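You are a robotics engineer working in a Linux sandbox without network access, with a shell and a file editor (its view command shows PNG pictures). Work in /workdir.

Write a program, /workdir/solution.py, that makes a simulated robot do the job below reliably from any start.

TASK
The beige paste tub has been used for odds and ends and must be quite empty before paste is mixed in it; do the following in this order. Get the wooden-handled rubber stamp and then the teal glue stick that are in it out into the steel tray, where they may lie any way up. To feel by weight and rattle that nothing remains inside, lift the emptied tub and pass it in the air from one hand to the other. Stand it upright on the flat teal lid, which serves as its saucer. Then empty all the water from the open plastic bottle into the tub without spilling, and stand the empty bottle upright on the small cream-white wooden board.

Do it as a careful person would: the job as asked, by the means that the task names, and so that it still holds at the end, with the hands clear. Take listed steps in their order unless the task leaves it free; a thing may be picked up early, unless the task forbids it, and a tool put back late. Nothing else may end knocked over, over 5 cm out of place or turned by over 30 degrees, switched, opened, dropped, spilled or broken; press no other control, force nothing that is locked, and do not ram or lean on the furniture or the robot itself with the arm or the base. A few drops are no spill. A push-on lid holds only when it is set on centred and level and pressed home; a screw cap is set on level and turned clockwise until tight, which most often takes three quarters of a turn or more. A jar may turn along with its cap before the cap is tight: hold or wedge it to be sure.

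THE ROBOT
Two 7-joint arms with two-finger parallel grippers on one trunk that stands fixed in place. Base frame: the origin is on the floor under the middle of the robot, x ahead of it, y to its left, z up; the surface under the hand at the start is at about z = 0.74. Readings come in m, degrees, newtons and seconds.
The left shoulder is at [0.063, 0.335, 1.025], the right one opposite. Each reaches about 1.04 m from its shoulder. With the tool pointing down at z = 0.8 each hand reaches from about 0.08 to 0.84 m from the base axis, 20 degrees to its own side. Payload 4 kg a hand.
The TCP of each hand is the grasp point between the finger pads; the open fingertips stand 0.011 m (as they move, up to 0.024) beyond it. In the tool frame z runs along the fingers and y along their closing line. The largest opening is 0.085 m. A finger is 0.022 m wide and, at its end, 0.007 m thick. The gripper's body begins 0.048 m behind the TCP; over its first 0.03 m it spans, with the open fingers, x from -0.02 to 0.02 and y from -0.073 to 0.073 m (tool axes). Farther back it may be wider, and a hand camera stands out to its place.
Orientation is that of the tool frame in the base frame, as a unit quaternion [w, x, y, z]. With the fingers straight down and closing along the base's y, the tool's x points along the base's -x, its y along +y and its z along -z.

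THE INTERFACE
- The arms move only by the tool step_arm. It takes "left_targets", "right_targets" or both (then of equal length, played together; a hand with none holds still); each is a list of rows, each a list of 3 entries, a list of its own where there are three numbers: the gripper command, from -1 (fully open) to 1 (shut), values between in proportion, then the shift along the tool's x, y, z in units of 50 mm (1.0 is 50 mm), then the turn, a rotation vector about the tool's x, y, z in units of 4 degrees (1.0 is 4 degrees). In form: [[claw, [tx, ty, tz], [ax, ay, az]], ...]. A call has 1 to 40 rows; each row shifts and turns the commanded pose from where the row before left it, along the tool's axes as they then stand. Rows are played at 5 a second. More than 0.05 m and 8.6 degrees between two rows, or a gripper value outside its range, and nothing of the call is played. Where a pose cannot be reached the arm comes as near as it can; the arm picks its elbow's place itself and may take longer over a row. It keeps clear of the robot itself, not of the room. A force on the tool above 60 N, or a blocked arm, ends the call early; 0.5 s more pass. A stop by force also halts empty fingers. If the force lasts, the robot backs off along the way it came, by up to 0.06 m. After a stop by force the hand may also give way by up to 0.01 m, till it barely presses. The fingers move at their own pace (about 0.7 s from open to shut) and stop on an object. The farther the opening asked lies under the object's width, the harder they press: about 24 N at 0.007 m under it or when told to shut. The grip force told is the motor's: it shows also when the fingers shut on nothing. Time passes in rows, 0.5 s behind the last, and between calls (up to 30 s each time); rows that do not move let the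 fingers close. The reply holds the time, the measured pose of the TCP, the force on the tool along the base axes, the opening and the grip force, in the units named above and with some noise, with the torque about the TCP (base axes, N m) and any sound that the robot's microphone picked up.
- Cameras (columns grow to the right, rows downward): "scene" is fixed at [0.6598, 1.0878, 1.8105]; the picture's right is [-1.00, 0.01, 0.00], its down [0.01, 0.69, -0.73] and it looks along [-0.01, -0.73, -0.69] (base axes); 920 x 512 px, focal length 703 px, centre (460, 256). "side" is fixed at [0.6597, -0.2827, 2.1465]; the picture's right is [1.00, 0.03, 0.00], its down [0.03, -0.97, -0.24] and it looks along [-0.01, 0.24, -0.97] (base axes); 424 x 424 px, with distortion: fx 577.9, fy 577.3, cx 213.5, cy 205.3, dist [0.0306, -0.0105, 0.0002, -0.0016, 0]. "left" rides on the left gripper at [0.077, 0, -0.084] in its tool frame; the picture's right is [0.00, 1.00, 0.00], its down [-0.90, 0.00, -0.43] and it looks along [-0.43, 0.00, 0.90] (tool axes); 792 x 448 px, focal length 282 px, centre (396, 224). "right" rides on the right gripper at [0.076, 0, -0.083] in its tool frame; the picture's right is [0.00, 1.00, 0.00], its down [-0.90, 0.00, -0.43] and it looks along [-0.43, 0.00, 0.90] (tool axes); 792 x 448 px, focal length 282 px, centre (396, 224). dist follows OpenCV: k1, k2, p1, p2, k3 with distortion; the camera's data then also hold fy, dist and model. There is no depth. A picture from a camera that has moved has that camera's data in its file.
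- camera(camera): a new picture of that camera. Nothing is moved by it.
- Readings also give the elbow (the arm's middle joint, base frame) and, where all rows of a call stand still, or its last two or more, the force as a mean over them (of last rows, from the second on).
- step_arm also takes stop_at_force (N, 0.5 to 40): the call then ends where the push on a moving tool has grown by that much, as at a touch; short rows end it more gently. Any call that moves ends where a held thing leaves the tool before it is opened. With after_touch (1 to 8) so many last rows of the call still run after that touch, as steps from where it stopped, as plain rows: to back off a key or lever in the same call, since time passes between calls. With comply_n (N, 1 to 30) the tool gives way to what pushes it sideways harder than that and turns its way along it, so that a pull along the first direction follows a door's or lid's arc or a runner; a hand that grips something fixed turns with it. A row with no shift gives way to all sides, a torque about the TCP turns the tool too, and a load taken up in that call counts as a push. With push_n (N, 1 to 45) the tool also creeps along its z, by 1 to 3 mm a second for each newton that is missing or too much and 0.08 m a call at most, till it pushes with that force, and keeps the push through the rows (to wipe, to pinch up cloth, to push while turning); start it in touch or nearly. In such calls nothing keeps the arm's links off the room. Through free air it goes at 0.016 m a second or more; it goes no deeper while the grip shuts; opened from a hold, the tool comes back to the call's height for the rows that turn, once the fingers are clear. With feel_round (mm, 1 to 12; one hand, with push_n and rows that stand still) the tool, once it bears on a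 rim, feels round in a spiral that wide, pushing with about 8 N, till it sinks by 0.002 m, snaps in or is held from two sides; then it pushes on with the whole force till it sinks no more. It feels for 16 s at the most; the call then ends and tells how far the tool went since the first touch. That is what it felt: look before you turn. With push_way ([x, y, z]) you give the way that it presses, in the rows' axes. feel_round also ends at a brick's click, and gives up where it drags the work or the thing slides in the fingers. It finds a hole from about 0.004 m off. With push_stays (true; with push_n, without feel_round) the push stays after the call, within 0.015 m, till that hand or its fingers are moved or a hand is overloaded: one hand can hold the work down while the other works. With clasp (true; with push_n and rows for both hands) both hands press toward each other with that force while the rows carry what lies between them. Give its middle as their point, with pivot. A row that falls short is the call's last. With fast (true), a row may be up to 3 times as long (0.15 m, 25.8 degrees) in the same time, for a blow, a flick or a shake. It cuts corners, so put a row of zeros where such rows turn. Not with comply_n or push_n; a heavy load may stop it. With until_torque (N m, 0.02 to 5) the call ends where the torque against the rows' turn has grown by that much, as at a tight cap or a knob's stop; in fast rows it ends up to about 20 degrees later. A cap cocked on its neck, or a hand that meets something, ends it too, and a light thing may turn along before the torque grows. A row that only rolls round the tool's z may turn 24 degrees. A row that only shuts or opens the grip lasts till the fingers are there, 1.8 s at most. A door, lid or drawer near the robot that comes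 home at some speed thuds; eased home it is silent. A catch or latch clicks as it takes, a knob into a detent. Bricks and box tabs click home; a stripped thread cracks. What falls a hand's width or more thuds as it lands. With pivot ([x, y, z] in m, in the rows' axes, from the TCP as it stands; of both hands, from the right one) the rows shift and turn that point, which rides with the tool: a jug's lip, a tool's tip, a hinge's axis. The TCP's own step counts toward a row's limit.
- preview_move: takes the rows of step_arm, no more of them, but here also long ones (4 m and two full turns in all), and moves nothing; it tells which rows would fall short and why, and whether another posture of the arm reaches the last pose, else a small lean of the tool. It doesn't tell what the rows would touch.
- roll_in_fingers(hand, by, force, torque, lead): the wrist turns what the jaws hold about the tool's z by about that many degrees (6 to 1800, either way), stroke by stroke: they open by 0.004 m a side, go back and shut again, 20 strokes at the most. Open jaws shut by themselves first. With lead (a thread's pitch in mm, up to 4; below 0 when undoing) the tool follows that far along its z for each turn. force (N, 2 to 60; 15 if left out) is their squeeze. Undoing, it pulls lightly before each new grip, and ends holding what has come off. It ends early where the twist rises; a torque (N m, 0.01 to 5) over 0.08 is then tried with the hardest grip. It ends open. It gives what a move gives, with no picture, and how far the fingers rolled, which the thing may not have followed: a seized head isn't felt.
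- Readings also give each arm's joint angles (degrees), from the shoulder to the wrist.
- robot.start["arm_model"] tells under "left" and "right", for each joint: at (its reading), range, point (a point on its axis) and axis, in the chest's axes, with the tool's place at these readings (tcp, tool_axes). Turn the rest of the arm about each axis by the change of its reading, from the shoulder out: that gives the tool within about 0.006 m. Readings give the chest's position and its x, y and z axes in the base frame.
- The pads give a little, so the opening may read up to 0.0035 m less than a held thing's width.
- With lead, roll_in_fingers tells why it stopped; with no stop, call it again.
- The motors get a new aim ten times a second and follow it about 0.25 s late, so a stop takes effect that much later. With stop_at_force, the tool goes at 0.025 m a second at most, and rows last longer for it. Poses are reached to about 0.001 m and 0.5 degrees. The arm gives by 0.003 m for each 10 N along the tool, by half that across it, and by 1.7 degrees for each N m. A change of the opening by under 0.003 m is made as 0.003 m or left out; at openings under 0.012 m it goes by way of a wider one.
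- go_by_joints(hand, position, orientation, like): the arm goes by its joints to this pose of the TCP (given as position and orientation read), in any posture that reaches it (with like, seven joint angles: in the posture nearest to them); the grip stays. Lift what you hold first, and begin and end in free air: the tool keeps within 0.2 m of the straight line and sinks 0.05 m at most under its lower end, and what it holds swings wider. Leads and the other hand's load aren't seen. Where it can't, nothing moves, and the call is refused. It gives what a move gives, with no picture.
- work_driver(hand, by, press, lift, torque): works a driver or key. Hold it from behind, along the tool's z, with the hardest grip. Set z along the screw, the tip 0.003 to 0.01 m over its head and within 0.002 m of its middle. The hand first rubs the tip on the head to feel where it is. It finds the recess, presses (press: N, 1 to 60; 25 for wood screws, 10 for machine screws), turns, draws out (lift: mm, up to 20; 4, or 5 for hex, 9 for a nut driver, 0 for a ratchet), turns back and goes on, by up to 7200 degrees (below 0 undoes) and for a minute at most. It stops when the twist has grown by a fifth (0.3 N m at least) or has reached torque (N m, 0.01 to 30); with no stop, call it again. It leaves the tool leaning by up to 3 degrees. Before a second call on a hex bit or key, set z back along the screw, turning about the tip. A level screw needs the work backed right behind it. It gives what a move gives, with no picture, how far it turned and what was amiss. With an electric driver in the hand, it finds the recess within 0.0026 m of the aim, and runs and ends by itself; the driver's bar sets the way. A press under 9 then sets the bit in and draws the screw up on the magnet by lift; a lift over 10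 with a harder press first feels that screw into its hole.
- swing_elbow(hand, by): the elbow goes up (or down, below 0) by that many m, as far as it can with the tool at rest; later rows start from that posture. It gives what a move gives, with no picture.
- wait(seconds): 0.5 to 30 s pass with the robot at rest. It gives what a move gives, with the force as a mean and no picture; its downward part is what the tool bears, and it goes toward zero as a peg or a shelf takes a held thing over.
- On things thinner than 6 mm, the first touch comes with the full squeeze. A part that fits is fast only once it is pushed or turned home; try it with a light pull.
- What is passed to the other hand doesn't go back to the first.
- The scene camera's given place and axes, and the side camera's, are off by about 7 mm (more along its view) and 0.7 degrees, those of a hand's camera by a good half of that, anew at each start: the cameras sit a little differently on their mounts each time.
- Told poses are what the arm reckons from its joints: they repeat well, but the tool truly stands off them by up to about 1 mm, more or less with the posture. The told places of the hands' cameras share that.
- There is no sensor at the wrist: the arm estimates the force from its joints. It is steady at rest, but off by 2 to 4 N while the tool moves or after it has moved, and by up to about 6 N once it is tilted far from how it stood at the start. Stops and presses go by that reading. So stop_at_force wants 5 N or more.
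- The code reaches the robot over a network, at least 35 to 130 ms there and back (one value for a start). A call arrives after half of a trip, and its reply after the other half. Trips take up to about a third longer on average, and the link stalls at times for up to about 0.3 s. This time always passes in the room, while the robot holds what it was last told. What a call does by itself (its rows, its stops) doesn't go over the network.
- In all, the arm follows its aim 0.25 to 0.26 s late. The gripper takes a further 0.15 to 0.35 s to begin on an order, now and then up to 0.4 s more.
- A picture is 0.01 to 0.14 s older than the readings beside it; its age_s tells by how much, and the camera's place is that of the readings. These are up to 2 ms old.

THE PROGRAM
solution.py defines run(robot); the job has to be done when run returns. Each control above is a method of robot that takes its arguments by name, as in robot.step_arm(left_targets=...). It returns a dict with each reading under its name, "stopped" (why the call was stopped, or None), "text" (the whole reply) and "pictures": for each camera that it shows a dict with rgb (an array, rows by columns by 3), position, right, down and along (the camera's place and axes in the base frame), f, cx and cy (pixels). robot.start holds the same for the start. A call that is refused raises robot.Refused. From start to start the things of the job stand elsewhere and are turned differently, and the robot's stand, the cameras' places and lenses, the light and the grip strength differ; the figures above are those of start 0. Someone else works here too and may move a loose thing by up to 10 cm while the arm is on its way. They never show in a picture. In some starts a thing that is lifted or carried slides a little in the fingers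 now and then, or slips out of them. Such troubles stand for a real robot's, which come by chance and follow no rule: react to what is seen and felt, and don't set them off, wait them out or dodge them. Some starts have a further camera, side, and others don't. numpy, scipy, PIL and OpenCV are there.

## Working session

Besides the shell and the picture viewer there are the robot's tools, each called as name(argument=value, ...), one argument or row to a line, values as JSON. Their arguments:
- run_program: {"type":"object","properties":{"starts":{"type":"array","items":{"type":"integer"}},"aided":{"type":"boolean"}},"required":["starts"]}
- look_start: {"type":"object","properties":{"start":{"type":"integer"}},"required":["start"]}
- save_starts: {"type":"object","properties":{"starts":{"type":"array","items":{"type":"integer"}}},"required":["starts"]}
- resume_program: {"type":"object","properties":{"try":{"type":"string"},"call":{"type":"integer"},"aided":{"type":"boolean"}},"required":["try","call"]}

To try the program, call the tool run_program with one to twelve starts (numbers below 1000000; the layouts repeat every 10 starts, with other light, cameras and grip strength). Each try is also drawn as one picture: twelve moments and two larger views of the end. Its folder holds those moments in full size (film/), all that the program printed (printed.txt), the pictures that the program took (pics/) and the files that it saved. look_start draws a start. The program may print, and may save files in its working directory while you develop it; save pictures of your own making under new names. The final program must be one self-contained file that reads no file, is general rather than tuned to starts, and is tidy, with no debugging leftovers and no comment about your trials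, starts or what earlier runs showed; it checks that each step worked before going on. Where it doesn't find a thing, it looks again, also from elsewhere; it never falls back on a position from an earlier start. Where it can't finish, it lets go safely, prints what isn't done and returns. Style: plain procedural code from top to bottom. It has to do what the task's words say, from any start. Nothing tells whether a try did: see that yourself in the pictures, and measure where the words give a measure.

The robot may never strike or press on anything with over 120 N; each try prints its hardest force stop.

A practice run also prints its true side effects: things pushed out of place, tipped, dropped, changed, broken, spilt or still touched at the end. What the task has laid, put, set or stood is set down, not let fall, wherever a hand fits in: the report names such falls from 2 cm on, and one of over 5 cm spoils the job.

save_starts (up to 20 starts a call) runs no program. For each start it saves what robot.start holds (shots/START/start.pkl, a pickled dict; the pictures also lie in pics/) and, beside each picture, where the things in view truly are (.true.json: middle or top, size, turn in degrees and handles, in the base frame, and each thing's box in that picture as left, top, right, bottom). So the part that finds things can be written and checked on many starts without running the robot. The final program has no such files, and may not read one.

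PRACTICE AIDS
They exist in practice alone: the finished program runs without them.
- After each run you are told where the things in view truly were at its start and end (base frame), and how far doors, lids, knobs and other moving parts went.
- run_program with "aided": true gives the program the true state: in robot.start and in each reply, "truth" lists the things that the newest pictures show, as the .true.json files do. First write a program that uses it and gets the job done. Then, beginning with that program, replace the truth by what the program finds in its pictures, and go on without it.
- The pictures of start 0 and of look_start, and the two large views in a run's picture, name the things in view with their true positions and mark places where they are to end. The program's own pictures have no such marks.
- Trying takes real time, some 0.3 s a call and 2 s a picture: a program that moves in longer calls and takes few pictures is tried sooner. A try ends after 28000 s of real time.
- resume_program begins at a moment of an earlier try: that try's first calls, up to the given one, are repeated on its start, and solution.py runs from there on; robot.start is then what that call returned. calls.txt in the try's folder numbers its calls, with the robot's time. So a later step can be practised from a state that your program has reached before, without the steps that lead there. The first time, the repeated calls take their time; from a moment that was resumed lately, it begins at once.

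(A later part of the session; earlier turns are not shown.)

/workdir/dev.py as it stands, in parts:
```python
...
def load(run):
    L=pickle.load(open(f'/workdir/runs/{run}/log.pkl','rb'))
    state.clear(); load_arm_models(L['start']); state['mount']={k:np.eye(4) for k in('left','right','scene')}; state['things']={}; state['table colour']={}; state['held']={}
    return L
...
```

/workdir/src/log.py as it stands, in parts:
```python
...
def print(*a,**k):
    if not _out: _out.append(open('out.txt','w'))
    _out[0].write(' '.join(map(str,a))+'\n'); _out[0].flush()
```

```bash
cd /workdir && cat ex5b.py ex6b.py ex7.py src/dbg.py src/log.py dev.py
```

```text
def pos(name): return state['things'][name][:3,3]
def pinch_pose(tub,angle,lean,flip,depth=0.022):
    out=heading(angle); wall=unit(out*(TUB_RIM-TUB_FOOT)+UP*TUB_HEIGHT); tang=np.cross(UP,out)
    z=-(wall*np.cos(np.radians(lean))+tang*np.sin(np.radians(lean))); y=np.cross(tang,wall)*flip
    return tub@frame(np.column_stack([np.cross(y,z),y,z]),out*TUB_RIM+UP*TUB_HEIGHT+z*(depth-fingertip(0)))
def park(hand):
    s=1 if hand=='left' else -1
    R=[[tool([0.4,0.45*s,1.12],y,p)] for y in range(-90,0,30) for p in (60,40) for y in [y*s]]
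    approach(hand,R,np.zeros(len(R)),surroundings(hand),'park'); info(hand,'park')
def tt(tag):
    print(tag,'cpu',round(time.process_time(),1),'t',state['now']['t'])
import time
def to_tray(h,name,spot):
    th=state['things']; rel=np.linalg.inv(pose_of(h))@th[name]
    goal=place(th['tray'],np.array(spot))
    G=[frame(turn(UP,y),goal)@np.linalg.inv(rel) for y in range(-180,180,15)]
    R=[[shifted(g,UP*0.1),shifted(g,UP*0.01)] for g in G]
    k=approach(h,R,np.zeros(len(R)),surroundings(h,load=(name,rel)),'tray',False); info(h,'over tray')
    true_update(h)
    glide(h,R[k][1]); print(glide(h,shifted(G[k],-UP*0.008),0.002,stop_at_force=5)); info(h,'down'); print(G[k][:3,3])
    set_opening(h,opening_of(h)+0.016); glide(h,R[k][0]); show(true_update(h),'rubber stamp','glue stick')
def first(robot):
    th=state['things']
    tub=pos('tub')+UP*TUB_HEIGHT; knob=place(th['stamp'],UP*KNOB_HEIGHT)
    fork=shifted(backed(tool(tub-heading(-49)*0.018,-49,20),0.011),UP*0.0105)
    park('right')
    R=[[shifted(fork,UP*0.07),shifted(fork,UP*0.012)]]
    approach('left',R,[0],surroundings('left'),'fork'); info('left','fork'); tt('fork')
    true_update('left')
    if np.linalg.norm(pos('tub')+UP*TUB_HEIGHT-tub)>0.004: print('TUB MOVED'); return first(robot)
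    glide('left',R[0][1]); print(glide('left',shifted(fork,-UP*0.01),step=0.002,stop_at_force=5)); info('left')
    h='right'; set_opening(h,0.046)
    G=[backed(tool(knob,y,p,r),0.006) for y in range(-180,180,10) for p in (90,80,70,60) for r in (0,180)]
    R=[[shifted(g,UP*0.13),g] for g in G]
    k=approach(h,R,np.zeros(len(R)),surroundings(h,skip=['stamp']),'knob'); info(h,'knob'); tt('knob'); print(G[k])
    true_update(h); true_update('left')
    glide(h,G[k],0.015); set_opening(h,0); info(h)
    print(glide(h,shifted(G[k],UP*0.01),0.002)); print(glide(h,R[k][0],0.015)); info(h)
    show(true_update('left'),'rubber stamp','glue stick','paste tub'); true_update(h)
    glide('left',shifted(pose_of('left'),UP*0.03-heading(-49)*0.05)); park('left')
    to_tray(h,'stamp',[0.03,0,TRAY_FLOOR]); tt('stamp done')
    true_update('scene'); set_opening(h,0.04)
    cap=place(th['glue'],UP*0.085)
    G=[backed(tool(cap,y,p,r),0.01) for y in range(-180,180,10) for p in (90,80,70,60) for r in (0,180)]
    R=[[shifted(g,UP*0.12),g] for g in G]
    k=approach(h,R,np.array([-0.3*g[2,2] for g in G]),surroundings(h,skip=['glue']),'glue'); info(h,'glue')
    true_update(h); glide(h,G[k],0.015); set_opening(h,0); info(h); print(glide(h,R[k][0],0.015)); 
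    show(true_update(h),'glue stick')
    to_tray(h,'glue',[0.09,0.02,TRAY_FLOOR]); tt('glue done')
    # tub
    true_update('scene'); set_opening(h,0.03)
    C=[(a,l,f) for a in range(-180,180,15) for l in (-30,30) for f in (-1,1)]
    G=[pinch_pose(th['tub'],*c) for c in C]
    R=[[shifted(g,UP*0.1),backed(g,0.04),g] for g in G]
    k=approach(h,R,np.zeros(len(R)),surroundings(h,pinch=True),'tub'); info(h,'tub'); print(C[k])
    true_update(h); G=pinch_pose(th['tub'],*C[k]); glide(h,[shifted(G,UP*0.1),backed(G,0.04),G],0.015); G=[G]*len(R); set_opening(h,0); info(h); print(glide(h,R[k][0],0.015)); info(h)
    show(true_update(h),'paste tub'); a0,l0,f0=C[k]; a0+=bearing(G[k][:3,3]*0+np.array([1,0,0]))
    rel=np.linalg.inv(pose_of(h))@th['tub']
    H=[frame(turn(UP,y),[0.55,0.0,0.9])@np.linalg.inv(rel) for y in range(-180,180,15)]
    k=approach(h,[[g] for g in H],np.array([g[1,2] for g in H]),surroundings(h,load=('tub',rel)),'pass',False); info(h,'pass')
    show(true_update(h),'paste tub')
    o='left'; set_opening(o,0.03)
    C=[(a,l,f) for a in range(-180,180,15) for l in (-40,-30,-20,20,30,40) for f in (-1,1)]
    G=[pinch_pose(th['tub'],*c) for c in C]
    R=[[backed(g,0.08),g] for g in G]
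    W=best_ways(ways_to(o,R,surroundings(o,pinch=True)),np.zeros(len(R))); print([(round(w[0],2),C[w[1]]) for w in W[:10]])
    k=enter(o,W,'take'); info(o,'take'); tt('take')
    true_update(o); print(call('preview_move',left_targets=rows_through(o,between(pose_of(o),G[k],0.015,5)))['text'])
    print(glide(o,G[k],0.015)); info(o); print(G[k][:3,3]); set_opening(o,0); info(o); info(h); true_update('scene')
    set_opening(h,0.025); show(true_update(o),'paste tub'); print(glide(h,backed(pose_of(h),0.06),0.015)); show(true_update(h),'paste tub')
    rel=np.linalg.inv(pose_of(o))@th['tub']
    park(h); true_update(h)
    goal=pos('lid')+UP*0.013
    G=[frame(turn(UP,y),goal)@np.linalg.inv(rel) for y in range(-180,180,15)]
    R=[[shifted(g,UP*0.1),shifted(g,UP*0.018)] for g in G]
    k=approach(o,R,np.zeros(len(R)),surroundings(o,load=('tub',rel)),'lid',False); info(o,'over lid')
    true_update(o); true_update('scene'); d=pos('lid')+UP*0.013-goal; R=shifted(np.array(R),d); G=shifted(np.array(G),d); glide(o,R[k]); print(glide(o,shifted(G[k],-UP*0.008),0.002,stop_at_force=5)); info(o,'down'); print(G[k][:3,3])
    show(true_update(o),'paste tub','tub lid')
    set_opening(o,0.025); glide(o,backed(pose_of(o),0.06),0.015); show(true_update(o),'paste tub','tub lid'); tt('tub done')
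    park(o)
GRIP_HEIGHT=0.1
def lip_height(tilt, lead):
    t=np.radians(tilt)
    h=np.linspace(0,BOTTLE_HEIGHT,72); r=np.interp(h,[0,0.14,0.19,BOTTLE_HEIGHT],[BOTTLE_RADIUS,BOTTLE_RADIUS,0.017,MOUTH_RADIUS])
    back=(BOTTLE_HEIGHT-h)*np.sin(t)-(r-MOUTH_RADIUS)*np.cos(t)+lead
    drop=(BOTTLE_HEIGHT-h)*np.cos(t)+(r-MOUTH_RADIUS)*np.sin(t)
    return max(0.016,(drop[back<TUB_RIM+0.012]).max()+0.012,drop.max()-0.05)
def pour_route(rim,held,yaw,axis_pitch,sense,tilts):
    # held: bottle in tool frame
    upright=swing(held[:3,2],UP); upright=turn(UP,yaw-bearing(upright[:,2]))@upright
    axis=turn(UP,yaw)@turn([0,1,0],axis_pitch)[:,0]; s2=np.sin(np.radians(axis_pitch))**2
    out=[]
    for tilt in tilts:
        roll=np.degrees(np.arccos(np.clip((np.cos(np.radians(tilt))-s2)/(1-s2),-1,1)))
        R=turn(axis,sense*roll)@upright; a=R@held[:3,2]; way=unit(a*[1,1,0]); downhill=unit(-UP+a*a[2])
        lead=np.interp(tilt,[95,125],[0.014,0.004])
        mouth=rim-way*lead+UP*lip_height(tilt,lead)-downhill*MOUTH_RADIUS
        out.append(frame(R,mouth-R@place(held,UP*BOTTLE_HEIGHT)))
    return out
def second(robot):
    th=state['things']; h='right'; set_opening(h,FULL_OPENING); true_update('scene')
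    rim=pos('tub')+UP*TUB_HEIGHT
    Y=list(range(-90,121,15)); G=[tool(pos('bottle')+UP*GRIP_HEIGHT,y,20) for y in Y]
    R=[[shifted(g,-heading(y)*0.09+UP*0.03),shifted(g,-heading(y)*0.05),g,shifted(g,UP*0.1)] for y,g in zip(Y,G)]
    W=ways_to(h,[r[:3] for r in R],surroundings(h,skip=['bottle'])); 
    held=np.linalg.inv(G[0])@frame(turn(UP,Y[0]),pos('bottle'))
    P=[(y,a,s) for y in range(-90,151,15) for a in (10,20) for s in (1,-1)]
    PR=np.array([pour_route(rim,held,*p,[15,35,55,70,85,100,115,135]) for p in P])
    ar=surroundings(h,0.064,load=('bottle',held)); ok=np.flatnonzero(np.min([room_for_hand(PR[:,j],ar) for j in range(8)],0)>0); print(len(ok),len(P))
    res=[]
    for w in W[:16]:
        routes=np.concatenate([np.tile(R[w[1]][3],(len(ok),1,1,1)),PR[ok]],1)
        m,e=follow(h,np.tile(w[3],(len(ok),1)),routes,ar); res.append((w[0]+m.max(),)+w[1:])
    tt('pour plan'); res.sort(key=lambda w:-w[0])
    print([(round(float(w[0]),2),Y[w[1]]) for w in res[:4]]); k=enter(h,res,'bottle'); info(h,'pre'); true_update(h)
    d=pos('bottle')+UP*GRIP_HEIGHT-G[k][:3,3]; print('bottle moved',d); R=shifted(np.array(R),d); glide(h,R[k][:3],0.015); true_update(h); set_opening(h,0); info(h); print(state['now']['right_grasp_force'])
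    print(glide(h,R[k][3],0.01)); info(h); show(true_update(h),'water bottle')
    W=ways_to(h,PR,ar,False); print([(round(w[0],2),P[w[1]]) for w in W[:8]])
    j=W[0][1]; print(glide(h,W[0][2]['glide'],0.02,4)); info(h)
    o='left'; 
    L=[[tool(rim-heading(y)*0.2+UP*0.06,y,0)] for y in range(-150,0,15)]; L=[[tool(rim-heading(y)*d+UP*z,y,p)] for y in range(-150,0,15) for d,z,p in ((0.2,0.1,15),(0.2,0.2,30))]
    try: approach(o,L,np.zeros(len(L)),surroundings(o),'watch')
    except Trouble as e: print(e)
    show(true_update(o),'water bottle')
    tilts=list(range(20,55,5))+list(np.arange(55,110,1.0))+list(range(110,136,2))
    poses=pour_route(rim,held,*P[j],tilts)
    for i in range(0,len(poses),25):
        print(play(h,poses[i:i+25])); info(h,str(tilts[min(i+6,len(tilts)-1)])); print(state['now'].get('sound'),[l for l in state['now']['text'].split('\n') if 'sound' in l]); r=true_update(o)
    call('wait',seconds=4); info(h); true_update(o)
    print(play(h,pour_route(rim,held,*P[j],range(130,10,-5)))); info(h); true_update(o)
    park(o)
    S=[(d,y) for d in (0,-0.03,0.03,-0.06,0.06,-0.08,0.08) for y in range(-30,91,10)]
    G=[frame(turn(UP,y),place(th['board'],np.array([d,0,BOARD_HEIGHT])))@np.linalg.inv(held) for d,y in S]
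    R=[[shifted(g,UP*0.08),shifted(g,UP*0.008)] for g in G]
    k=approach(h,R,np.array([-5*abs(d) for d,y in S]),surroundings(h,load=('bottle',held)),'board',False); print(S[k]); info(h,'board')
    true_update(h); glide(h,R[k][1],0.015); print(glide(h,shifted(G[k],-UP*0.012),0.002,stop_at_force=5)); info(h,'down'); print(G[k][:3,3])
    set_opening(h,FULL_OPENING); glide(h,shifted(pose_of(h),-heading(S[k][1])*0.1+UP*0.03),0.015); show(true_update(h),'water bottle'); rise(h)
def survey():
    state['asked']={h:0.0 for h in HANDS}
    for poses in ({'left':tool([0.42,0.22,1.1],-90,90),'right':tool([0.42,-0.22,1.1],90,90)},{'left':tool([0.52,0.2,1.08],-10,50),'right':tool([0.5,-0.22,1.1],10,50)}):
        rows={h:between(pose_of(h),poses[h],0.04,8) for h in HANDS}; n=max(map(len,rows.values()))
        call('step_arm',**{h+'_targets':rows_through(h,rows[h]+[rows[h][-1]]*(n+1-len(rows[h]))) for h in HANDS})
        for h in HANDS: info(h,'survey'); true_update(h)
    set_opening('left',FULL_OPENING)
def run(robot):
    try:
        begin(robot); absorb(robot.start); survey()
        first(robot); second(robot)
    except Trouble as e: print('TROUBLE',e)
    finally: dump_log(robot)


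import pickle
np.set_printoptions(precision=4, suppress=True, linewidth=200)
def begin(robot):
    state.update(robot=robot, now=robot.start, asked={h: FULL_OPENING for h in HANDS})
    load_arm_models(robot.start if 'arm_model' in robot.start else ARM0)
def truth(r,name):
    for t in r.get('truth',[]):
        if t['name']==name and 'centre' in t: return t
def show(r,*names):
    for n in names:
        t=truth(r,n); print('   T',n,t and {k:v for k,v in t.items() if k not in('name','box','size')})
def info(h,tag=''):
    n=state['now']; print(tag,h,'t',n['t'],n[h+'_position'],'w',n[h+'_gripper_width'],'F',n[h+'_wrist_force'],'q',n[h+'_joint angles'],n['stopped'])
def jump(h,pose,k=0):
    q,i=seed_postures(h,pose[None]); x,y,z,w=Rotation.from_matrix(pose[:3,:3]).as_quat()
    call('go_by_joints',hand=h,position=pose[:3,3].tolist(),orientation=[w,x,y,z],like=q[k].tolist()); info(h,'jump'); print('   want',q[k].round(1))
def true_update(cam='scene'):
    r=call('camera',camera=cam)
    absorb(r); return r
def absorb(r):
    th=state.setdefault('things',{})
    for key,name in (('tub','paste tub'),('lid','tub lid'),('bottle','water bottle'),('board','primed board'),('tray','steel tray'),('glue','glue stick'),('stamp','rubber stamp')):
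        t=truth(r,name)
        if t is None: continue
        c=np.array(t['centre']); R=turn(UP,t['yaw']); h=t['size'][2]
        if key=='stamp':
            ax=unit(np.array(t['handles'][0])-c); R=swing(UP,ax)@R
        th[key]=frame(R,c-R[:,2]*h/2)
    for t in r.get('truth',[]):
        if t['name']=='steel tray' and 'top' in t: th['tray']=frame(turn(UP,t['yaw']),[*t['top'][:2],TABLE])
ARM0={'arm_model': {'left': {'at': [32.39, 4.4, -0.58, 79.19, 0.06, 96.38, 146.98], 'range': [[-175.0, 175.0], [-126.0, 126.0], [-175.0, 175.0], [2.0, 145.0], [-175.0, 175.0], [-117.0, 117.0], [-175.0, 175.0]], 'point': [[0.06, 0.33, -0.1284], [0.0629, 0.3345, 0.0], [0.0799, 0.3313, 0.2098], [0.0901, 0.3173, 0.4195], [0.2604, 0.1992, 0.4428], [0.3486, 0.1418, 0.4546], [0.3486, 0.1416, 0.2872]], 'axis': [[0.0, 0.0, -1.0], [0.5356, 0.8445, 0.0], [0.0648, -0.0411, 0.9971], [0.5442, 0.839, -0.0008], [0.8338, -0.5407, 0.1117], [0.5441, 0.839, 0.0002], [0.0007, -0.0001, -1.0]], 'slides': [False, False, False, False, False, False, False], 'tcp': [0.3487, 0.1416, 0.1451], 'tool_axes': [[-1.0, -0.001, -0.0007], [-0.001, 1.0, -0.0001], [0.0007, -0.0001, -1.0]]}, 'right': {'at': [10.94, 3.93, -22.99, 81.09, 1.57, 95.36, 146.43], 'range': [[-175.0, 175.0], [-126.0, 126.0], [-175.0, 175.0], [2.0, 145.0], [-175.0, 175.0], [-117.0, 117.0], [-175.0, 175.0]], 'point': [[0.06, -0.33, -0.1284], [0.061, -0.3353, 0.0], [0.0764, -0.3388, 0.2099], [0.087, -0.3308, 0.4199], [0.256, -0.2102, 0.4393], [0.3436, -0.1515, 0.4491], [0.3434, -0.1515, 0.2817]], 'axis': [[0.0, 0.0, 1.0], [-0.1897, 0.9818, 0.0], [-0.0673, -0.013, -0.9977], [-0.5573, 0.8299, 0.0268], [-0.828, -0.553, -0.0923], [-0.5554, 0.8316, -0.0005], [0.0007, 0.0011, 1.0]], 'slides': [False, False, False, False, False, False, False], 'tcp': [0.3433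, -0.1517, 0.1396], 'tool_axes': [[-1.0, -0.0029, 0.0007], [-0.0029, 1.0, -0.0011], [-0.0007, -0.0011, -1.0]]}}, 'chest position': [0.0001, 0.0, 1.0247], 'chest axes': [[1.0, 0.0, 0.0], [0.0, 1.0, 0.0], [0.0, 0.0, 1.0]]}


import pickle, time
LOG=[]
_call=call
def call(control, **arguments):
    r=_call(control, **arguments)
    e={'control':control,'args':{k:(len(v) if k.endswith('targets') else v) for k,v in arguments.items()},'stopped':r.get('stopped'),'truth':r.get('truth'),
       'now':{k:v for k,v in state['now'].items() if k not in('pictures','truth','arm_model')},'pictures':r.get('pictures'),'tag':state.get('tag'),
       'things':{k:np.array(v) for k,v in state.get('things',{}).items()}}
    LOG.append(e)
    if r.get('stopped') and 'as much as was asked' not in r['stopped']: print('STOPPED',len(LOG),state['now']['t'],r['stopped'])
    if 'left_position' in r:
        for k in r:
            if 'sound' in k or 'hear' in k: print('SOUND',len(LOG),r['t'],k,r[k])
    return r
def dump_log(robot):
    pickle.dump({'start':robot.start,'log':LOG,'calib':state.get('mount')},open('log.pkl','wb'))
_out=[]
def print(*a,**k):
    if not _out: _out.append(open('out.txt','w'))
    _out[0].write(' '.join(map(str,a))+'\n'); _out[0].flush()
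import pickle,sys,os,glob
src=''.join(open(f).read() for f in sorted(glob.glob('/workdir/src/[a-e]_*.py')))
exec(compile(src,'all','exec'))
np.set_printoptions(precision=4,suppress=True,linewidth=200)
NAMES={'tub':'paste tub','lid':'tub lid','bottle':'water bottle','board':'primed board','tray':'steel tray','glue':'glue stick','stamp':'rubber stamp'}
def load(run):
    L=pickle.load(open(f'/workdir/runs/{run}/log.pkl','rb'))
    state.clear(); load_arm_models(L['start']); state['mount']={k:np.eye(4) for k in('left','right','scene')}; state['things']={}; state['table colour']={}; state['held']={}
    return L
def view(L,i,cam=None):
    if i<0: state['now']=L['start']; return view_of(cam,L['start']['pictures'][cam])
    e=L['log'][i]; state['now']=e['now']; cam=e['args']['camera']
    return view_of(cam,e['pictures'][cam])
def shots(L): return [(i,e['args']['camera']) for i,e in enumerate(L['log']) if e['control']=='camera']
def tru(L,i,key,field='centre'):
    for j in list(range(i,-2,-1))+list(range(i,len(L['log']))):
        T=L['start']['truth'] if j<0 else L['log'][j]['truth']
        for t in T or []:
            if t['name']==NAMES[key] and field in t: return t
def montage(ims,cols,out='/workdir/v/a.png',scale=1):
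    ims=[np.ascontiguousarray(i if i.ndim==3 else np.dstack([i]*3)) for i in ims]
    ims=[i if i.dtype==np.uint8 else np.clip(i*255,0,255).astype(np.uint8) for i in ims]
    if scale!=1: ims=[cv2.resize(i,None,fx=scale,fy=scale,interpolation=cv2.INTER_AREA if scale<1 else cv2.INTER_CUBIC) for i in ims]
    H=max(i.shape[0] for i in ims);W=max(i.shape[1] for i in ims)
    ims=[cv2.copyMakeBorder(i,0,H-i.shape[0]+2,0,W-i.shape[1]+2,0) for i in ims]
    while len(ims)%cols: ims.append(np.zeros_like(ims[0]))
    cv2.imwrite(out,np.vstack([np.hstack(ims[i:i+cols]) for i in range(0,len(ims),cols)])[...,::-1])
def survey_views(L):
    return [view(L,-1,'left'),view(L,-1,'right')]+[view(L,i) for i,c in shots(L)[:4]]+[view(L,-1,'scene')]
def ready(run,cal=True):
    L=load(run); V=survey_views(L)
    for v in (V[0],V[1],V[-1]): note_table_colour(v)
    if cal: calibrate(V)
    return L,V
def draw(v,name,pose,im=None,col=(255,0,255)):
    im=v['rgb'].copy() if im is None else im
    eye=local(pose,v['pose'][:3,3])
    for c,e in OUTLINES[name]:
        f,b=[((eye-e[:,0])*e[:,k]).sum(1)>0 for k in (2,3)]
        for p in pixels(v,place(pose,e[(f!=b)|(f&((e[:,2]*e[:,3]).sum(1)<0.6)),0])):
            if abs(p).max()<3000: cv2.circle(im,tuple(np.round(p*16).astype(int)),12,col,-1,cv2.LINE_AA,4)
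    return im
def true_foot(L,i,key):
    t=tru(L,i,key,'top' if key=='tray' else 'centre')
    if key=='tray': return np.array([*t['top'][:2],TABLE]),t['yaw']
    return np.array(t['centre'])-UP*t['size'][2]/2,t['yaw']
def crop(v,im,c,r=0.075,n=200,m=None):
    p=pixels(v,c); d=np.linalg.norm(c-v['pose'][:3,3]); h=r/d*v['lens'][0,0]*1.15; m=m or n
    g=np.stack(np.meshgrid(np.linspace(-h,h,n),np.linspace(-h,h,m)*m/n),-1)+p
    return sample(im,g)
```

View /workdir/start0/pics/000_scene.png

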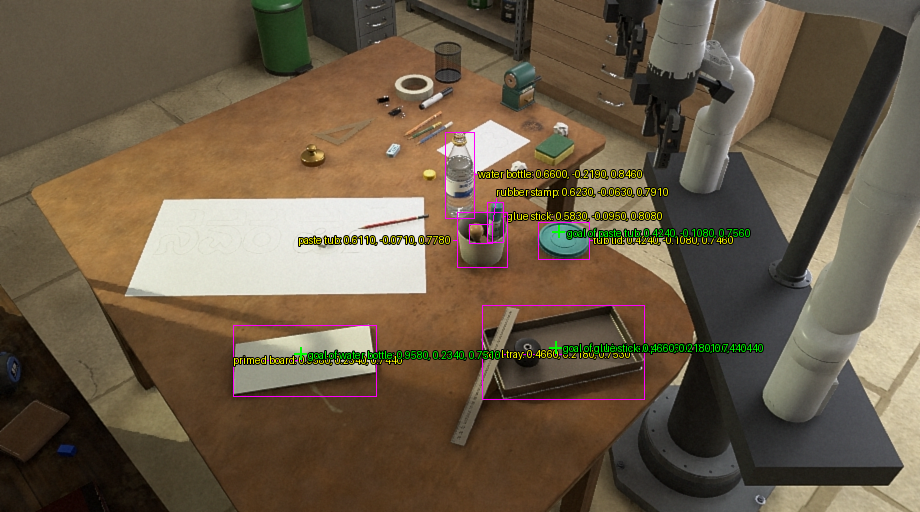

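```bash
cd /workdir && ls; ls runs | head -60; ls runs/009_start11; cat runs/009_start11/out.txt | cut -c1-220 | head -70; cat t17.py; cat t13.py; cat an3.py
```

```text
__pycache__
an1.py
an2.py
an3.py
an4.py
an5.py
base.py
cal008.pkl
dev.py
dump.py
ex1.py
ex2.py
ex3.py
ex4.py
ex5.py
ex5b.py
ex6.py
ex6b.py
ex7.py
m.py
mont.py
o0.txt
o1.txt
pics
runs
shots
solution.py
src
start0
t1.py
t10.py
t11.py
t12.py
t13.py
t14.py
t15.py
t16.py
t17.py
t2.py
t3.py
t4.py
t5.py
t6.py
t7.py
t8.py
t9.py
v
002_start0
003_start0
004_start0
004_start1
004_start2
005_start0
006_start0
007_start0
008_start1
008_start10
008_start2
008_start3
008_start4
008_start5
008_start6
008_start7
008_start8
008_start9
009_start11
009_start12
009_start13
009_start14
009_start15
009_start16
calls.txt
film
film.png
log.pkl
out.txt
pics
printed.txt
solution.py
survey left t 3.2 [0.4197, 0.2202, 1.0998] w 0.0 F [0.3, -1.5, -1.5] q [19.5, 8.6, 3.4, 87.1, -0.7, 84.3, 74.0] None
survey right t 3.2 [0.4195, -0.2198, 1.1001] w 0.0 F [-0.3, -0.1, 0.4] q [-23.9, 14.8, -53.4, 85.6, 11.9, 85.7, 60.7] None
survey left t 6.8 [0.5198, 0.1997, 1.0804] w 0.0 F [-1.4, -0.6, -0.3] q [19.7, -0.9, -0.2, 115.1, 14.5, 26.7, -20.3] None
survey right t 6.8 [0.5002, -0.2204, 1.1002] w 0.0 F [0.0, -0.3, -1.4] q [-45.3, -8.1, -53.1, 114.1, -13.1, 31.0, 8.6] None
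park right t 10.9 [0.3995, -0.4496, 1.12] w 0.0 F [-0.8, 1.3, 0.4] q [-86.5, -41.3, -56.9, 119.1, -9.4, 41.4, -32.3] None
fork left t 14.3 [0.5926, -0.05, 0.8998] w 0.085 F [-3.1, 1.6, -1.0] q [23.8, 47.1, -1.6, 120.1, 26.4, -58.1, -5.2] None
fork cpu 0.6 t 14.3
stopped in row 10 (left hand): the force on the tool changed by as much as was asked; the commanded pose now lies on the row's line, as far along as the tool got
 left t 18.0 [0.593, -0.0494, 0.8288] w 0.085 F [-0.5, 1.0, 0.7] q [24.4, 57.9, -0.7, 118.2, 24.5, -66.1, -1.1] stopped in row 10 (left hand): the force on the tool changed by as much as was asked; the commanded pose now
knob right t 23.7 [0.6241, -0.0625, 0.9487] w 0.046 F [-0.6, -1.6, 0.8] q [-131.2, -59.6, -101.2, 62.5, -67.3, 92.0, -108.5] None
knob cpu 1.6 t 23.7
[[-0.4924 -0.866   0.0868  0.6246]
 [-0.8529  0.5     0.1504 -0.0618]
 [-0.1736 -0.     -0.9848  0.8197]
 [ 0.      0.      0.      1.    ]]
 right t 27.8 [0.6259, -0.061, 0.8211] w 0.0312 F [0.4, -0.1, 0.7] q [-129.6, -68.1, -106.5, 72.8, -74.2, 79.6, -101.2] None
None
None
 right t 31.8 [0.6254, -0.0631, 0.9499] w 0.0312 F [-0.9, -0.8, 0.1] q [-131.4, -59.3, -101.6, 62.5, -67.2, 91.7, -108.7] None
   T rubber stamp {'centre': [0.623, -0.066, 0.919], 'yaw': -143.0, 'tilt': 6, 'foot_top_z': [0.877, 0.962], 'handles': [[0.625, -0.064, 0.941]]}
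   T glue stick {'centre': [0.587, -0.092, 0.792], 'yaw': -141.0, 'tilt': 0, 'foot_top_z': [0.744, 0.841]}
   T paste tub {'centre': [0.611, -0.072, 0.778], 'yaw': -141.0, 'tilt': 0, 'foot_top_z': [0.74, 0.815]}
park left t 41.4 [0.4003, 0.4499, 1.1197] w 0.085 F [-0.5, 0.3, -0.9] q [-54.5, -1.9, 6.0, 115.6, 127.9, -75.5, -71.0] None
over tray right t 44.2 [0.4369, 0.2114, 0.9142] w 0.0312 F [0.0, -1.2, -1.6] q [-104.3, -60.8, -107.3, 65.4, -73.4, 84.3, -96.4] None
stopped in row 9 (right hand): the force on the tool changed by as much as was asked; the commanded pose now lies on the row's line, as far along as the tool got
down right t 48.0 [0.4365, 0.2112, 0.8139] w 0.0308 F [-1.5, -0.9, 1.3] q [-104.2, -67.7, -111.9, 70.8, -78.3, 76.3, -90.2] stopped in row 9 (right hand): the force on the tool changed by as much as was asked; the comman
[0.4362 0.2109 0.8137]
   T rubber stamp {'centre': [0.433, 0.212, 0.783], 'yaw': -106.0, 'tilt': 0, 'foot_top_z': [0.744, 0.822], 'handles': [[0.433, 0.212, 0.805]]}
   T glue stick {'centre': [0.587, -0.092, 0.792], 'yaw': -141.0, 'tilt': 0, 'foot_top_z': [0.744, 0.841]}
stamp done cpu 1.9 t 50.7
glue right t 55.5 [0.5842, -0.0952, 0.9579] w 0.0402 F [-0.9, -0.7, -1.9] q [-118.2, -50.6, -95.3, 99.8, -81.6, 72.9, -100.1] None
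 right t 59.2 [0.584, -0.0961, 0.8363] w 0.0246 F [-0.7, -0.1, 0.7] q [-121.6, -61.0, -104.8, 107.9, -97.6, 67.1, -86.4] None
None
   T glue stick {'centre': [0.586, -0.091, 0.913], 'yaw': -141.0, 'tilt': 0, 'foot_top_z': [0.864, 0.962]}
over tray right t 64.5 [0.3834, 0.1722, 0.936] w 0.0246 F [-1.9, -2.5, -1.5] q [-96.1, -50.8, -106.4, 92.6, -81.2, 76.7, -83.9] None
stopped in row 8 (right hand): the force on the tool changed by as much as was asked; the commanded pose now lies on the row's line, as far along as the tool got
down right t 68.1 [0.3838, 0.172, 0.8364] w 0.0246 F [-0.8, -0.7, 0.2] q [-98.5, -59.4, -112.5, 97.7, -91.2, 72.1, -74.3] stopped in row 8 (right hand): the force on the tool changed by as much as was asked; the commande
[0.384  0.1723 0.8362]
   T rubber stamp {'centre': [0.433, 0.212, 0.783], 'yaw': -106.0, 'tilt': 0, 'foot_top_z': [0.744, 0.822], 'handles': [[0.433, 0.212, 0.805]]}
   T glue stick {'centre': [0.383, 0.176, 0.792], 'yaw': -90.0, 'tilt': 0, 'foot_top_z': [0.744, 0.841]}
glue done cpu 3.0 t 70.7
tub right t 75.6 [0.5776, -0.0336, 0.9179] w 0.0304 F [-0.6, -0.2, -0.3] q [-107.2, -57.4, -95.2, 101.5, -86.0, 62.2, -105.7] None
(-90, 30, 1)
 right t 79.4 [0.5762, -0.0318, 0.8171] w 0.0055 F [-1.3, -0.5, 0.4] q [-109.8, -66.2, -103.5, 105.8, -99.6, 57.9, -96.7] None
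None
 right t 81.3 [0.577, -0.0332, 0.9179] w 0.0055 F [0.1, -1.3, -1.4] q [-107.4, -57.2, -95.5, 100.9, -85.0, 62.3, -106.6] None
   T paste tub {'centre': [0.614, -0.07, 0.88], 'yaw': -135.0, 'tilt': 1, 'foot_top_z': [0.841, 0.918]}
pass right t 83.8 [0.4992, -0.0147, 0.9758] w 0.0051 F [-0.6, -0.7, -2.4] q [-121.4, -45.1, -106.1, 92.5, -73.4, 88.0, -53.5] None
   T paste tub {'centre': [0.549, 0.004, 0.937], 'yaw': -75.0, 'tilt': 5, 'foot_top_z': [0.893, 0.981]}
[(np.float64(0.98), (105, 40, -1)), (np.float64(0.98), (90, 40, -1)), (np.float64(0.98), (120, 40, -1)), (np.float64(0.96), (75, 40, -1)), (np.float64(0.92), (105, 40, -1)), (np.float64(0.92), (90, 40, -1)), (np.float64(
take left t 89.8 [0.5734, 0.0785, 1.0363] w 0.03 F [0.0, 1.0, -2.9] q [-7.0, 24.5, -22.1, 93.6, 145.1, -44.9, -112.8] None
take cpu 5.8 t 89.8
every row is in reach
None
 left t 91.9 [0.5943, 0.0328, 0.976] w 0.03 F [-1.4, 0.1, 0.0] q [0.1, 32.1, -21.0, 93.4, 144.2, -35.3, -112.1] None
[0.5939 0.0316 0.9762]
 left t 93.2 [0.5917, 0.0307, 0.9756] w 0.007 F [-3.8, -0.9, -1.8] q [0.4, 31.8, -21.0, 93.7, 144.5, -34.8, -111.9] None
 right t 93.2 [0.5003, -0.0143, 0.9766] w 0.0051 F [3.0, -0.4, -0.4] q [-121.5, -45.3, -106.1, 91.9, -73.1, 88.3, -54.1] None
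   T paste tub {'centre': [0.551, 0.004, 0.939], 'yaw': -74.0, 'tilt': 4, 'foot_top_z': [0.896, 0.983]}
None
   T paste tub {'centre': [0.551, 0.004, 0.94], 'yaw': -74.0, 'tilt': 5, 'foot_top_z': [0.896, 0.983]}
park right t 99.9 [0.3994, -0.4501, 1.1187] w 0.025 F [1.2, 0.0, -0.2] q [-89.4, -44.2, -55.0, 119.3, -16.9, 42.6, -23.9] None
over lid left t 102.0 [0.4975, -0.1176, 0.9273] w 0.0066 F [-1.2, 0.0, -1.5] q [15.3, 38.3, -24.7, 94.3, 144.9, -27.9, -109.6] None
stopped in row 10 (left hand): the force on the tool changed by as much as was asked; the commanded pose now lies on the row's line, as far along as the tool got
down left t 106.2 [0.4973, -0.1176, 0.8305] w 0.0066 F [-0.9, 0.3, -1.1] q [11.1, 50.5, -31.9, 97.9, 143.1, -14.7, -99.5] stopped in row 10 (left hand): the force on the tool changed by as much as was asked; the commande
[ 0.4975 -0.1174  0.8269]
   T paste tub {'centre': [0.448, -0.133, 0.794], 'yaw': -90.0, 'tilt': 4, 'foot_top_z': [0.751, 0.837]}
   T tub lid {'centre': [0.448, -0.133, 0.746], 'yaw': -5.0, 'tilt': 0, 'foot_top_z': [0.74, 0.753]}
   T paste tub {'centre': [0.45, -0.132, 0.791], 'yaw': -91.0, 'tilt': 0, 'foot_top_z': [0.753, 0.828]}
   T tub lid {'centre': [0.448, -0.133, 0.746], 'yaw': -5.0, 'tilt': 0, 'foot_top_z': [0.74, 0.753]}
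from dev import *
import time
def err(L,i,name,V):
    p=state['things'].get(name)
    if name in HEADS:
        t=tru(L,i,name); c=np.array(t['centre']); e=(place(p,UP*t['size'][2]/2)-c) if name=='glue' else middle_of(name,p)-t['handles'][0]
        x=f"{np.round(e*1000).astype(int).tolist()} {angle_between(p[:3,2],UP):.0f}/{t.get('tilt')}d"
    else: x=f"{np.round((p[:3,3]-true_foot(L,i,name)[0])*1000).astype(int).tolist()[:2]}"
    return f"{name[:3]} {x} q{match(V,name,p):.2f}"
for run in sys.argv[1:]:
    L,V=ready(run); sh=shots(L); out=[]; th=state['things']; t=time.time()
    for name in ('lid','tray','board','tub','bottle'):
        out.append(err(L,-1,name,V) if find(name,V) else name+' NONE')
    out.append(f'{time.time()-t:.0f}s\n    '); t=time.time()
    for name in ('glue','stamp'):
        th[name]=th['tub']; out.append(err(L,-1,name,V) if find(name,V) else name+' NONE')
    out.append(f'{time.time()-t:.0f}s')
    for ks,names in (((4,),('tub','glue','stamp')),((5,6),('stamp',)),((7,),('glue',)),((11,12),('glue',))):
        W=[view(L,sh[k][0]) for k in ks]
        if ks[0]==7: th.pop('stamp')
        for name in names: out.append(err(L,sh[ks[-1]][0],name,W) if find(name,W) else name+' NONE')
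    print(run[4:],' | '.join(out))
from dev import *
import time
ims=[]
for run in sys.argv[1:]:
    L,V=ready(run); sh=shots(L); out=[]
    p,q,s=search(V[:6],'bottle',TABLE); f,y=true_foot(L,-1,'bottle'); out.append(f"{((p[:3,3]-f)*1000).round(1)[:2]} q{q:.2f}")
    v=view(L,sh[30][0]); p,q,s=fit_pose([v],'bottle',p,[.005,.005,0,0,0,0]); out.append(f"near {((p[:3,3]-f)*1000).round(1)[:2]} q{q:.2f}")
    view(L,sh[31][0]); held=np.linalg.inv(pose_of('right'))@p
    for k in range(33,39):
        v=view(L,sh[k][0]); T=pose_of('right')
        p,q,s=fit_pose([v],'bottle',T@held,[.008,.002,.006,0,8,0],T)
        e=local(T,place(p,UP*0.1065))-local(T,np.array(tru(L,sh[k][0],'bottle')['centre'])); out.append(f"{(e*1000).round().astype(int).tolist()} {angle_between(p[:3,2],(T@held)[:3,2]):.0f}d q{q:.2f} s{s:.1f}")
        if len(ims)<24: ims.append(crop(v,draw(v,'bottle',p),place(p,UP*0.12),0.11,260))
    print(run[4:],' | '.join(out))
montage(ims,6)
import pickle,sys,numpy as np,cv2
L=pickle.load(open(f'runs/{sys.argv[1]}/log.pkl','rb'))
ims=[]
for i in map(int,sys.argv[2].split(',')):
    e=L['log'][i]
    for k,p in e['pictures'].items():
        im=np.ascontiguousarray(p['rgb'][...,::-1]); im=cv2.resize(im,(792,448)); cv2.putText(im,f'{i} {k}',(5,15),0,0.5,(0,255,255),1); ims.append(im)
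while len(ims)%2: ims.append(ims[0]*0)
cv2.imwrite('v/a.png',np.vstack([np.hstack(ims[i:i+2]) for i in range(0,len(ims),2)]))
```

```bash
cd /workdir && df -h . | tail -1 && du -sh runs && cat runs/009_start11/printed.txt | cut -c1-300 | head; cat runs/009_start11/calls.txt | head -8 | cut -c1-200; ls runs/009_start11/pics | head -5; python3 - <<'E'
import pickle
for s in range(10):
    T=pickle.load(open(f'shots/{s}/start.pkl','rb'))
    import json,glob
    f=sorted(glob.glob(f'shots/{s}/**/*scene*.true.json',recursive=True))[0]
    J=json.load(open(f)); J=J if isinstance(J,list) else J.get('things',J)
    print(s,[(t['name'].split()[-1],[round(x,2) for x in (t.get('centre') or t.get('top'))[:2]],t.get('yaw')) for t in J if t['name'] in('paste tub','tub lid','water bottle','primed board') and 'centre' in t])
E
cat t16.py | head -30
```

```text
/dev/vda        252G  2.9G   79G   4% /
1.4G	runs
1 3.2 s step_arm
2 3.3 s camera
3 3.4 s camera
4 6.8 s step_arm
5 6.8 s camera
6 6.9 s camera
7 8.5 s step_arm
8 10.9 s step_arm
000_left.json
000_left.png
000_right.json
000_right.png
000_scene.json
0 [('tub', [0.61, -0.07], -140.0), ('lid', [0.42, -0.11], -142.0), ('bottle', [0.66, -0.22], -131.0), ('board', [0.96, 0.23], -169.0)]
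1 [('tub', [0.61, -0.07], -140.0), ('lid', [0.45, -0.13], -5.0), ('bottle', [0.53, -0.29], 46.0), ('board', [0.88, 0.13], 29.0)]
2 [('tub', [0.68, -0.07], -140.0), ('lid', [0.5, -0.1], 33.0), ('bottle', [0.68, -0.26], 96.0), ('board', [0.95, 0.23], -142.0)]
3 [('tub', [0.61, -0.07], -140.0), ('lid', [0.47, -0.15], 146.0), ('bottle', [0.62, -0.25], -138.0), ('board', [0.87, 0.15], -50.0)]
4 [('tub', [0.65, -0.11], -140.0), ('lid', [0.52, -0.2], 93.0), ('bottle', [0.87, -0.36], 101.0), ('board', [0.92, 0.12], 92.0)]
5 [('tub', [0.61, -0.07], -140.0), ('lid', [0.33, -0.01], 76.0), ('bottle', [0.58, -0.23], -95.0), ('board', [0.91, 0.14], -33.0)]
6 [('tub', [0.61, -0.14], -140.0), ('lid', [0.37, -0.12], 31.0), ('bottle', [0.63, -0.35], 36.0), ('board', [0.9, 0.07], 64.0)]
7 [('tub', [0.68, -0.07], -140.0), ('lid', [0.4, -0.01], 27.0), ('bottle', [0.77, -0.27], 76.0), ('board', [0.96, 0.24], -152.0)]
8 [('tub', [0.65, -0.11], -140.0), ('lid', [0.49, -0.17], 80.0), ('bottle', [0.72, -0.31], -38.0), ('board', [0.81, 0.1], 54.0)]
9 [('tub', [0.68, -0.07], -140.0), ('lid', [0.38, 0.01], -20.0), ('bottle', [0.71, -0.26], 22.0), ('board', [0.99, 0.27], -130.0)]
from dev import *
A=[];B=[]
for run in ('009_start12','009_start15'):
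    L,V=ready(run); sh=shots(L)
    for k,name in ((9,'stamp'),(10,'stamp'),(13,'glue'),(15,'stamp')):
        i=sh[k][0]; v=view(L,i); t=tru(L,i,name); A.append(crop(v,v['rgb'],np.array(t['centre']),0.06,200))
    print({k:v for k,v in tru(L,sh[10][0],'stamp').items() if k!='box'})
    f,y=true_foot(L,-1,'tray'); T=frame(turn(UP,y),f); P=place(T,grid((0,0),(0.15,0.09),0.002,TRAY_FLOOR).reshape(-1,3)).reshape(151,91,3)
    tot=0;w=0
    for v in V[:6]:
        p=pixels(v,P); g=sample(tones(v),p)[...,1]; fr=cv2.erode(sample(v['free'],p),np.ones((5,5)))
        tot=tot+fr*np.hypot(*np.gradient(g)); w=w+fr
    B+=[cv2.resize(sample(V[5]['rgb'],pixels(V[5],P)),None,fx=2,fy=2),cv2.resize(tot/(w+1e-6)*6,None,fx=2,fy=2)]
montage(A+B,8)
```

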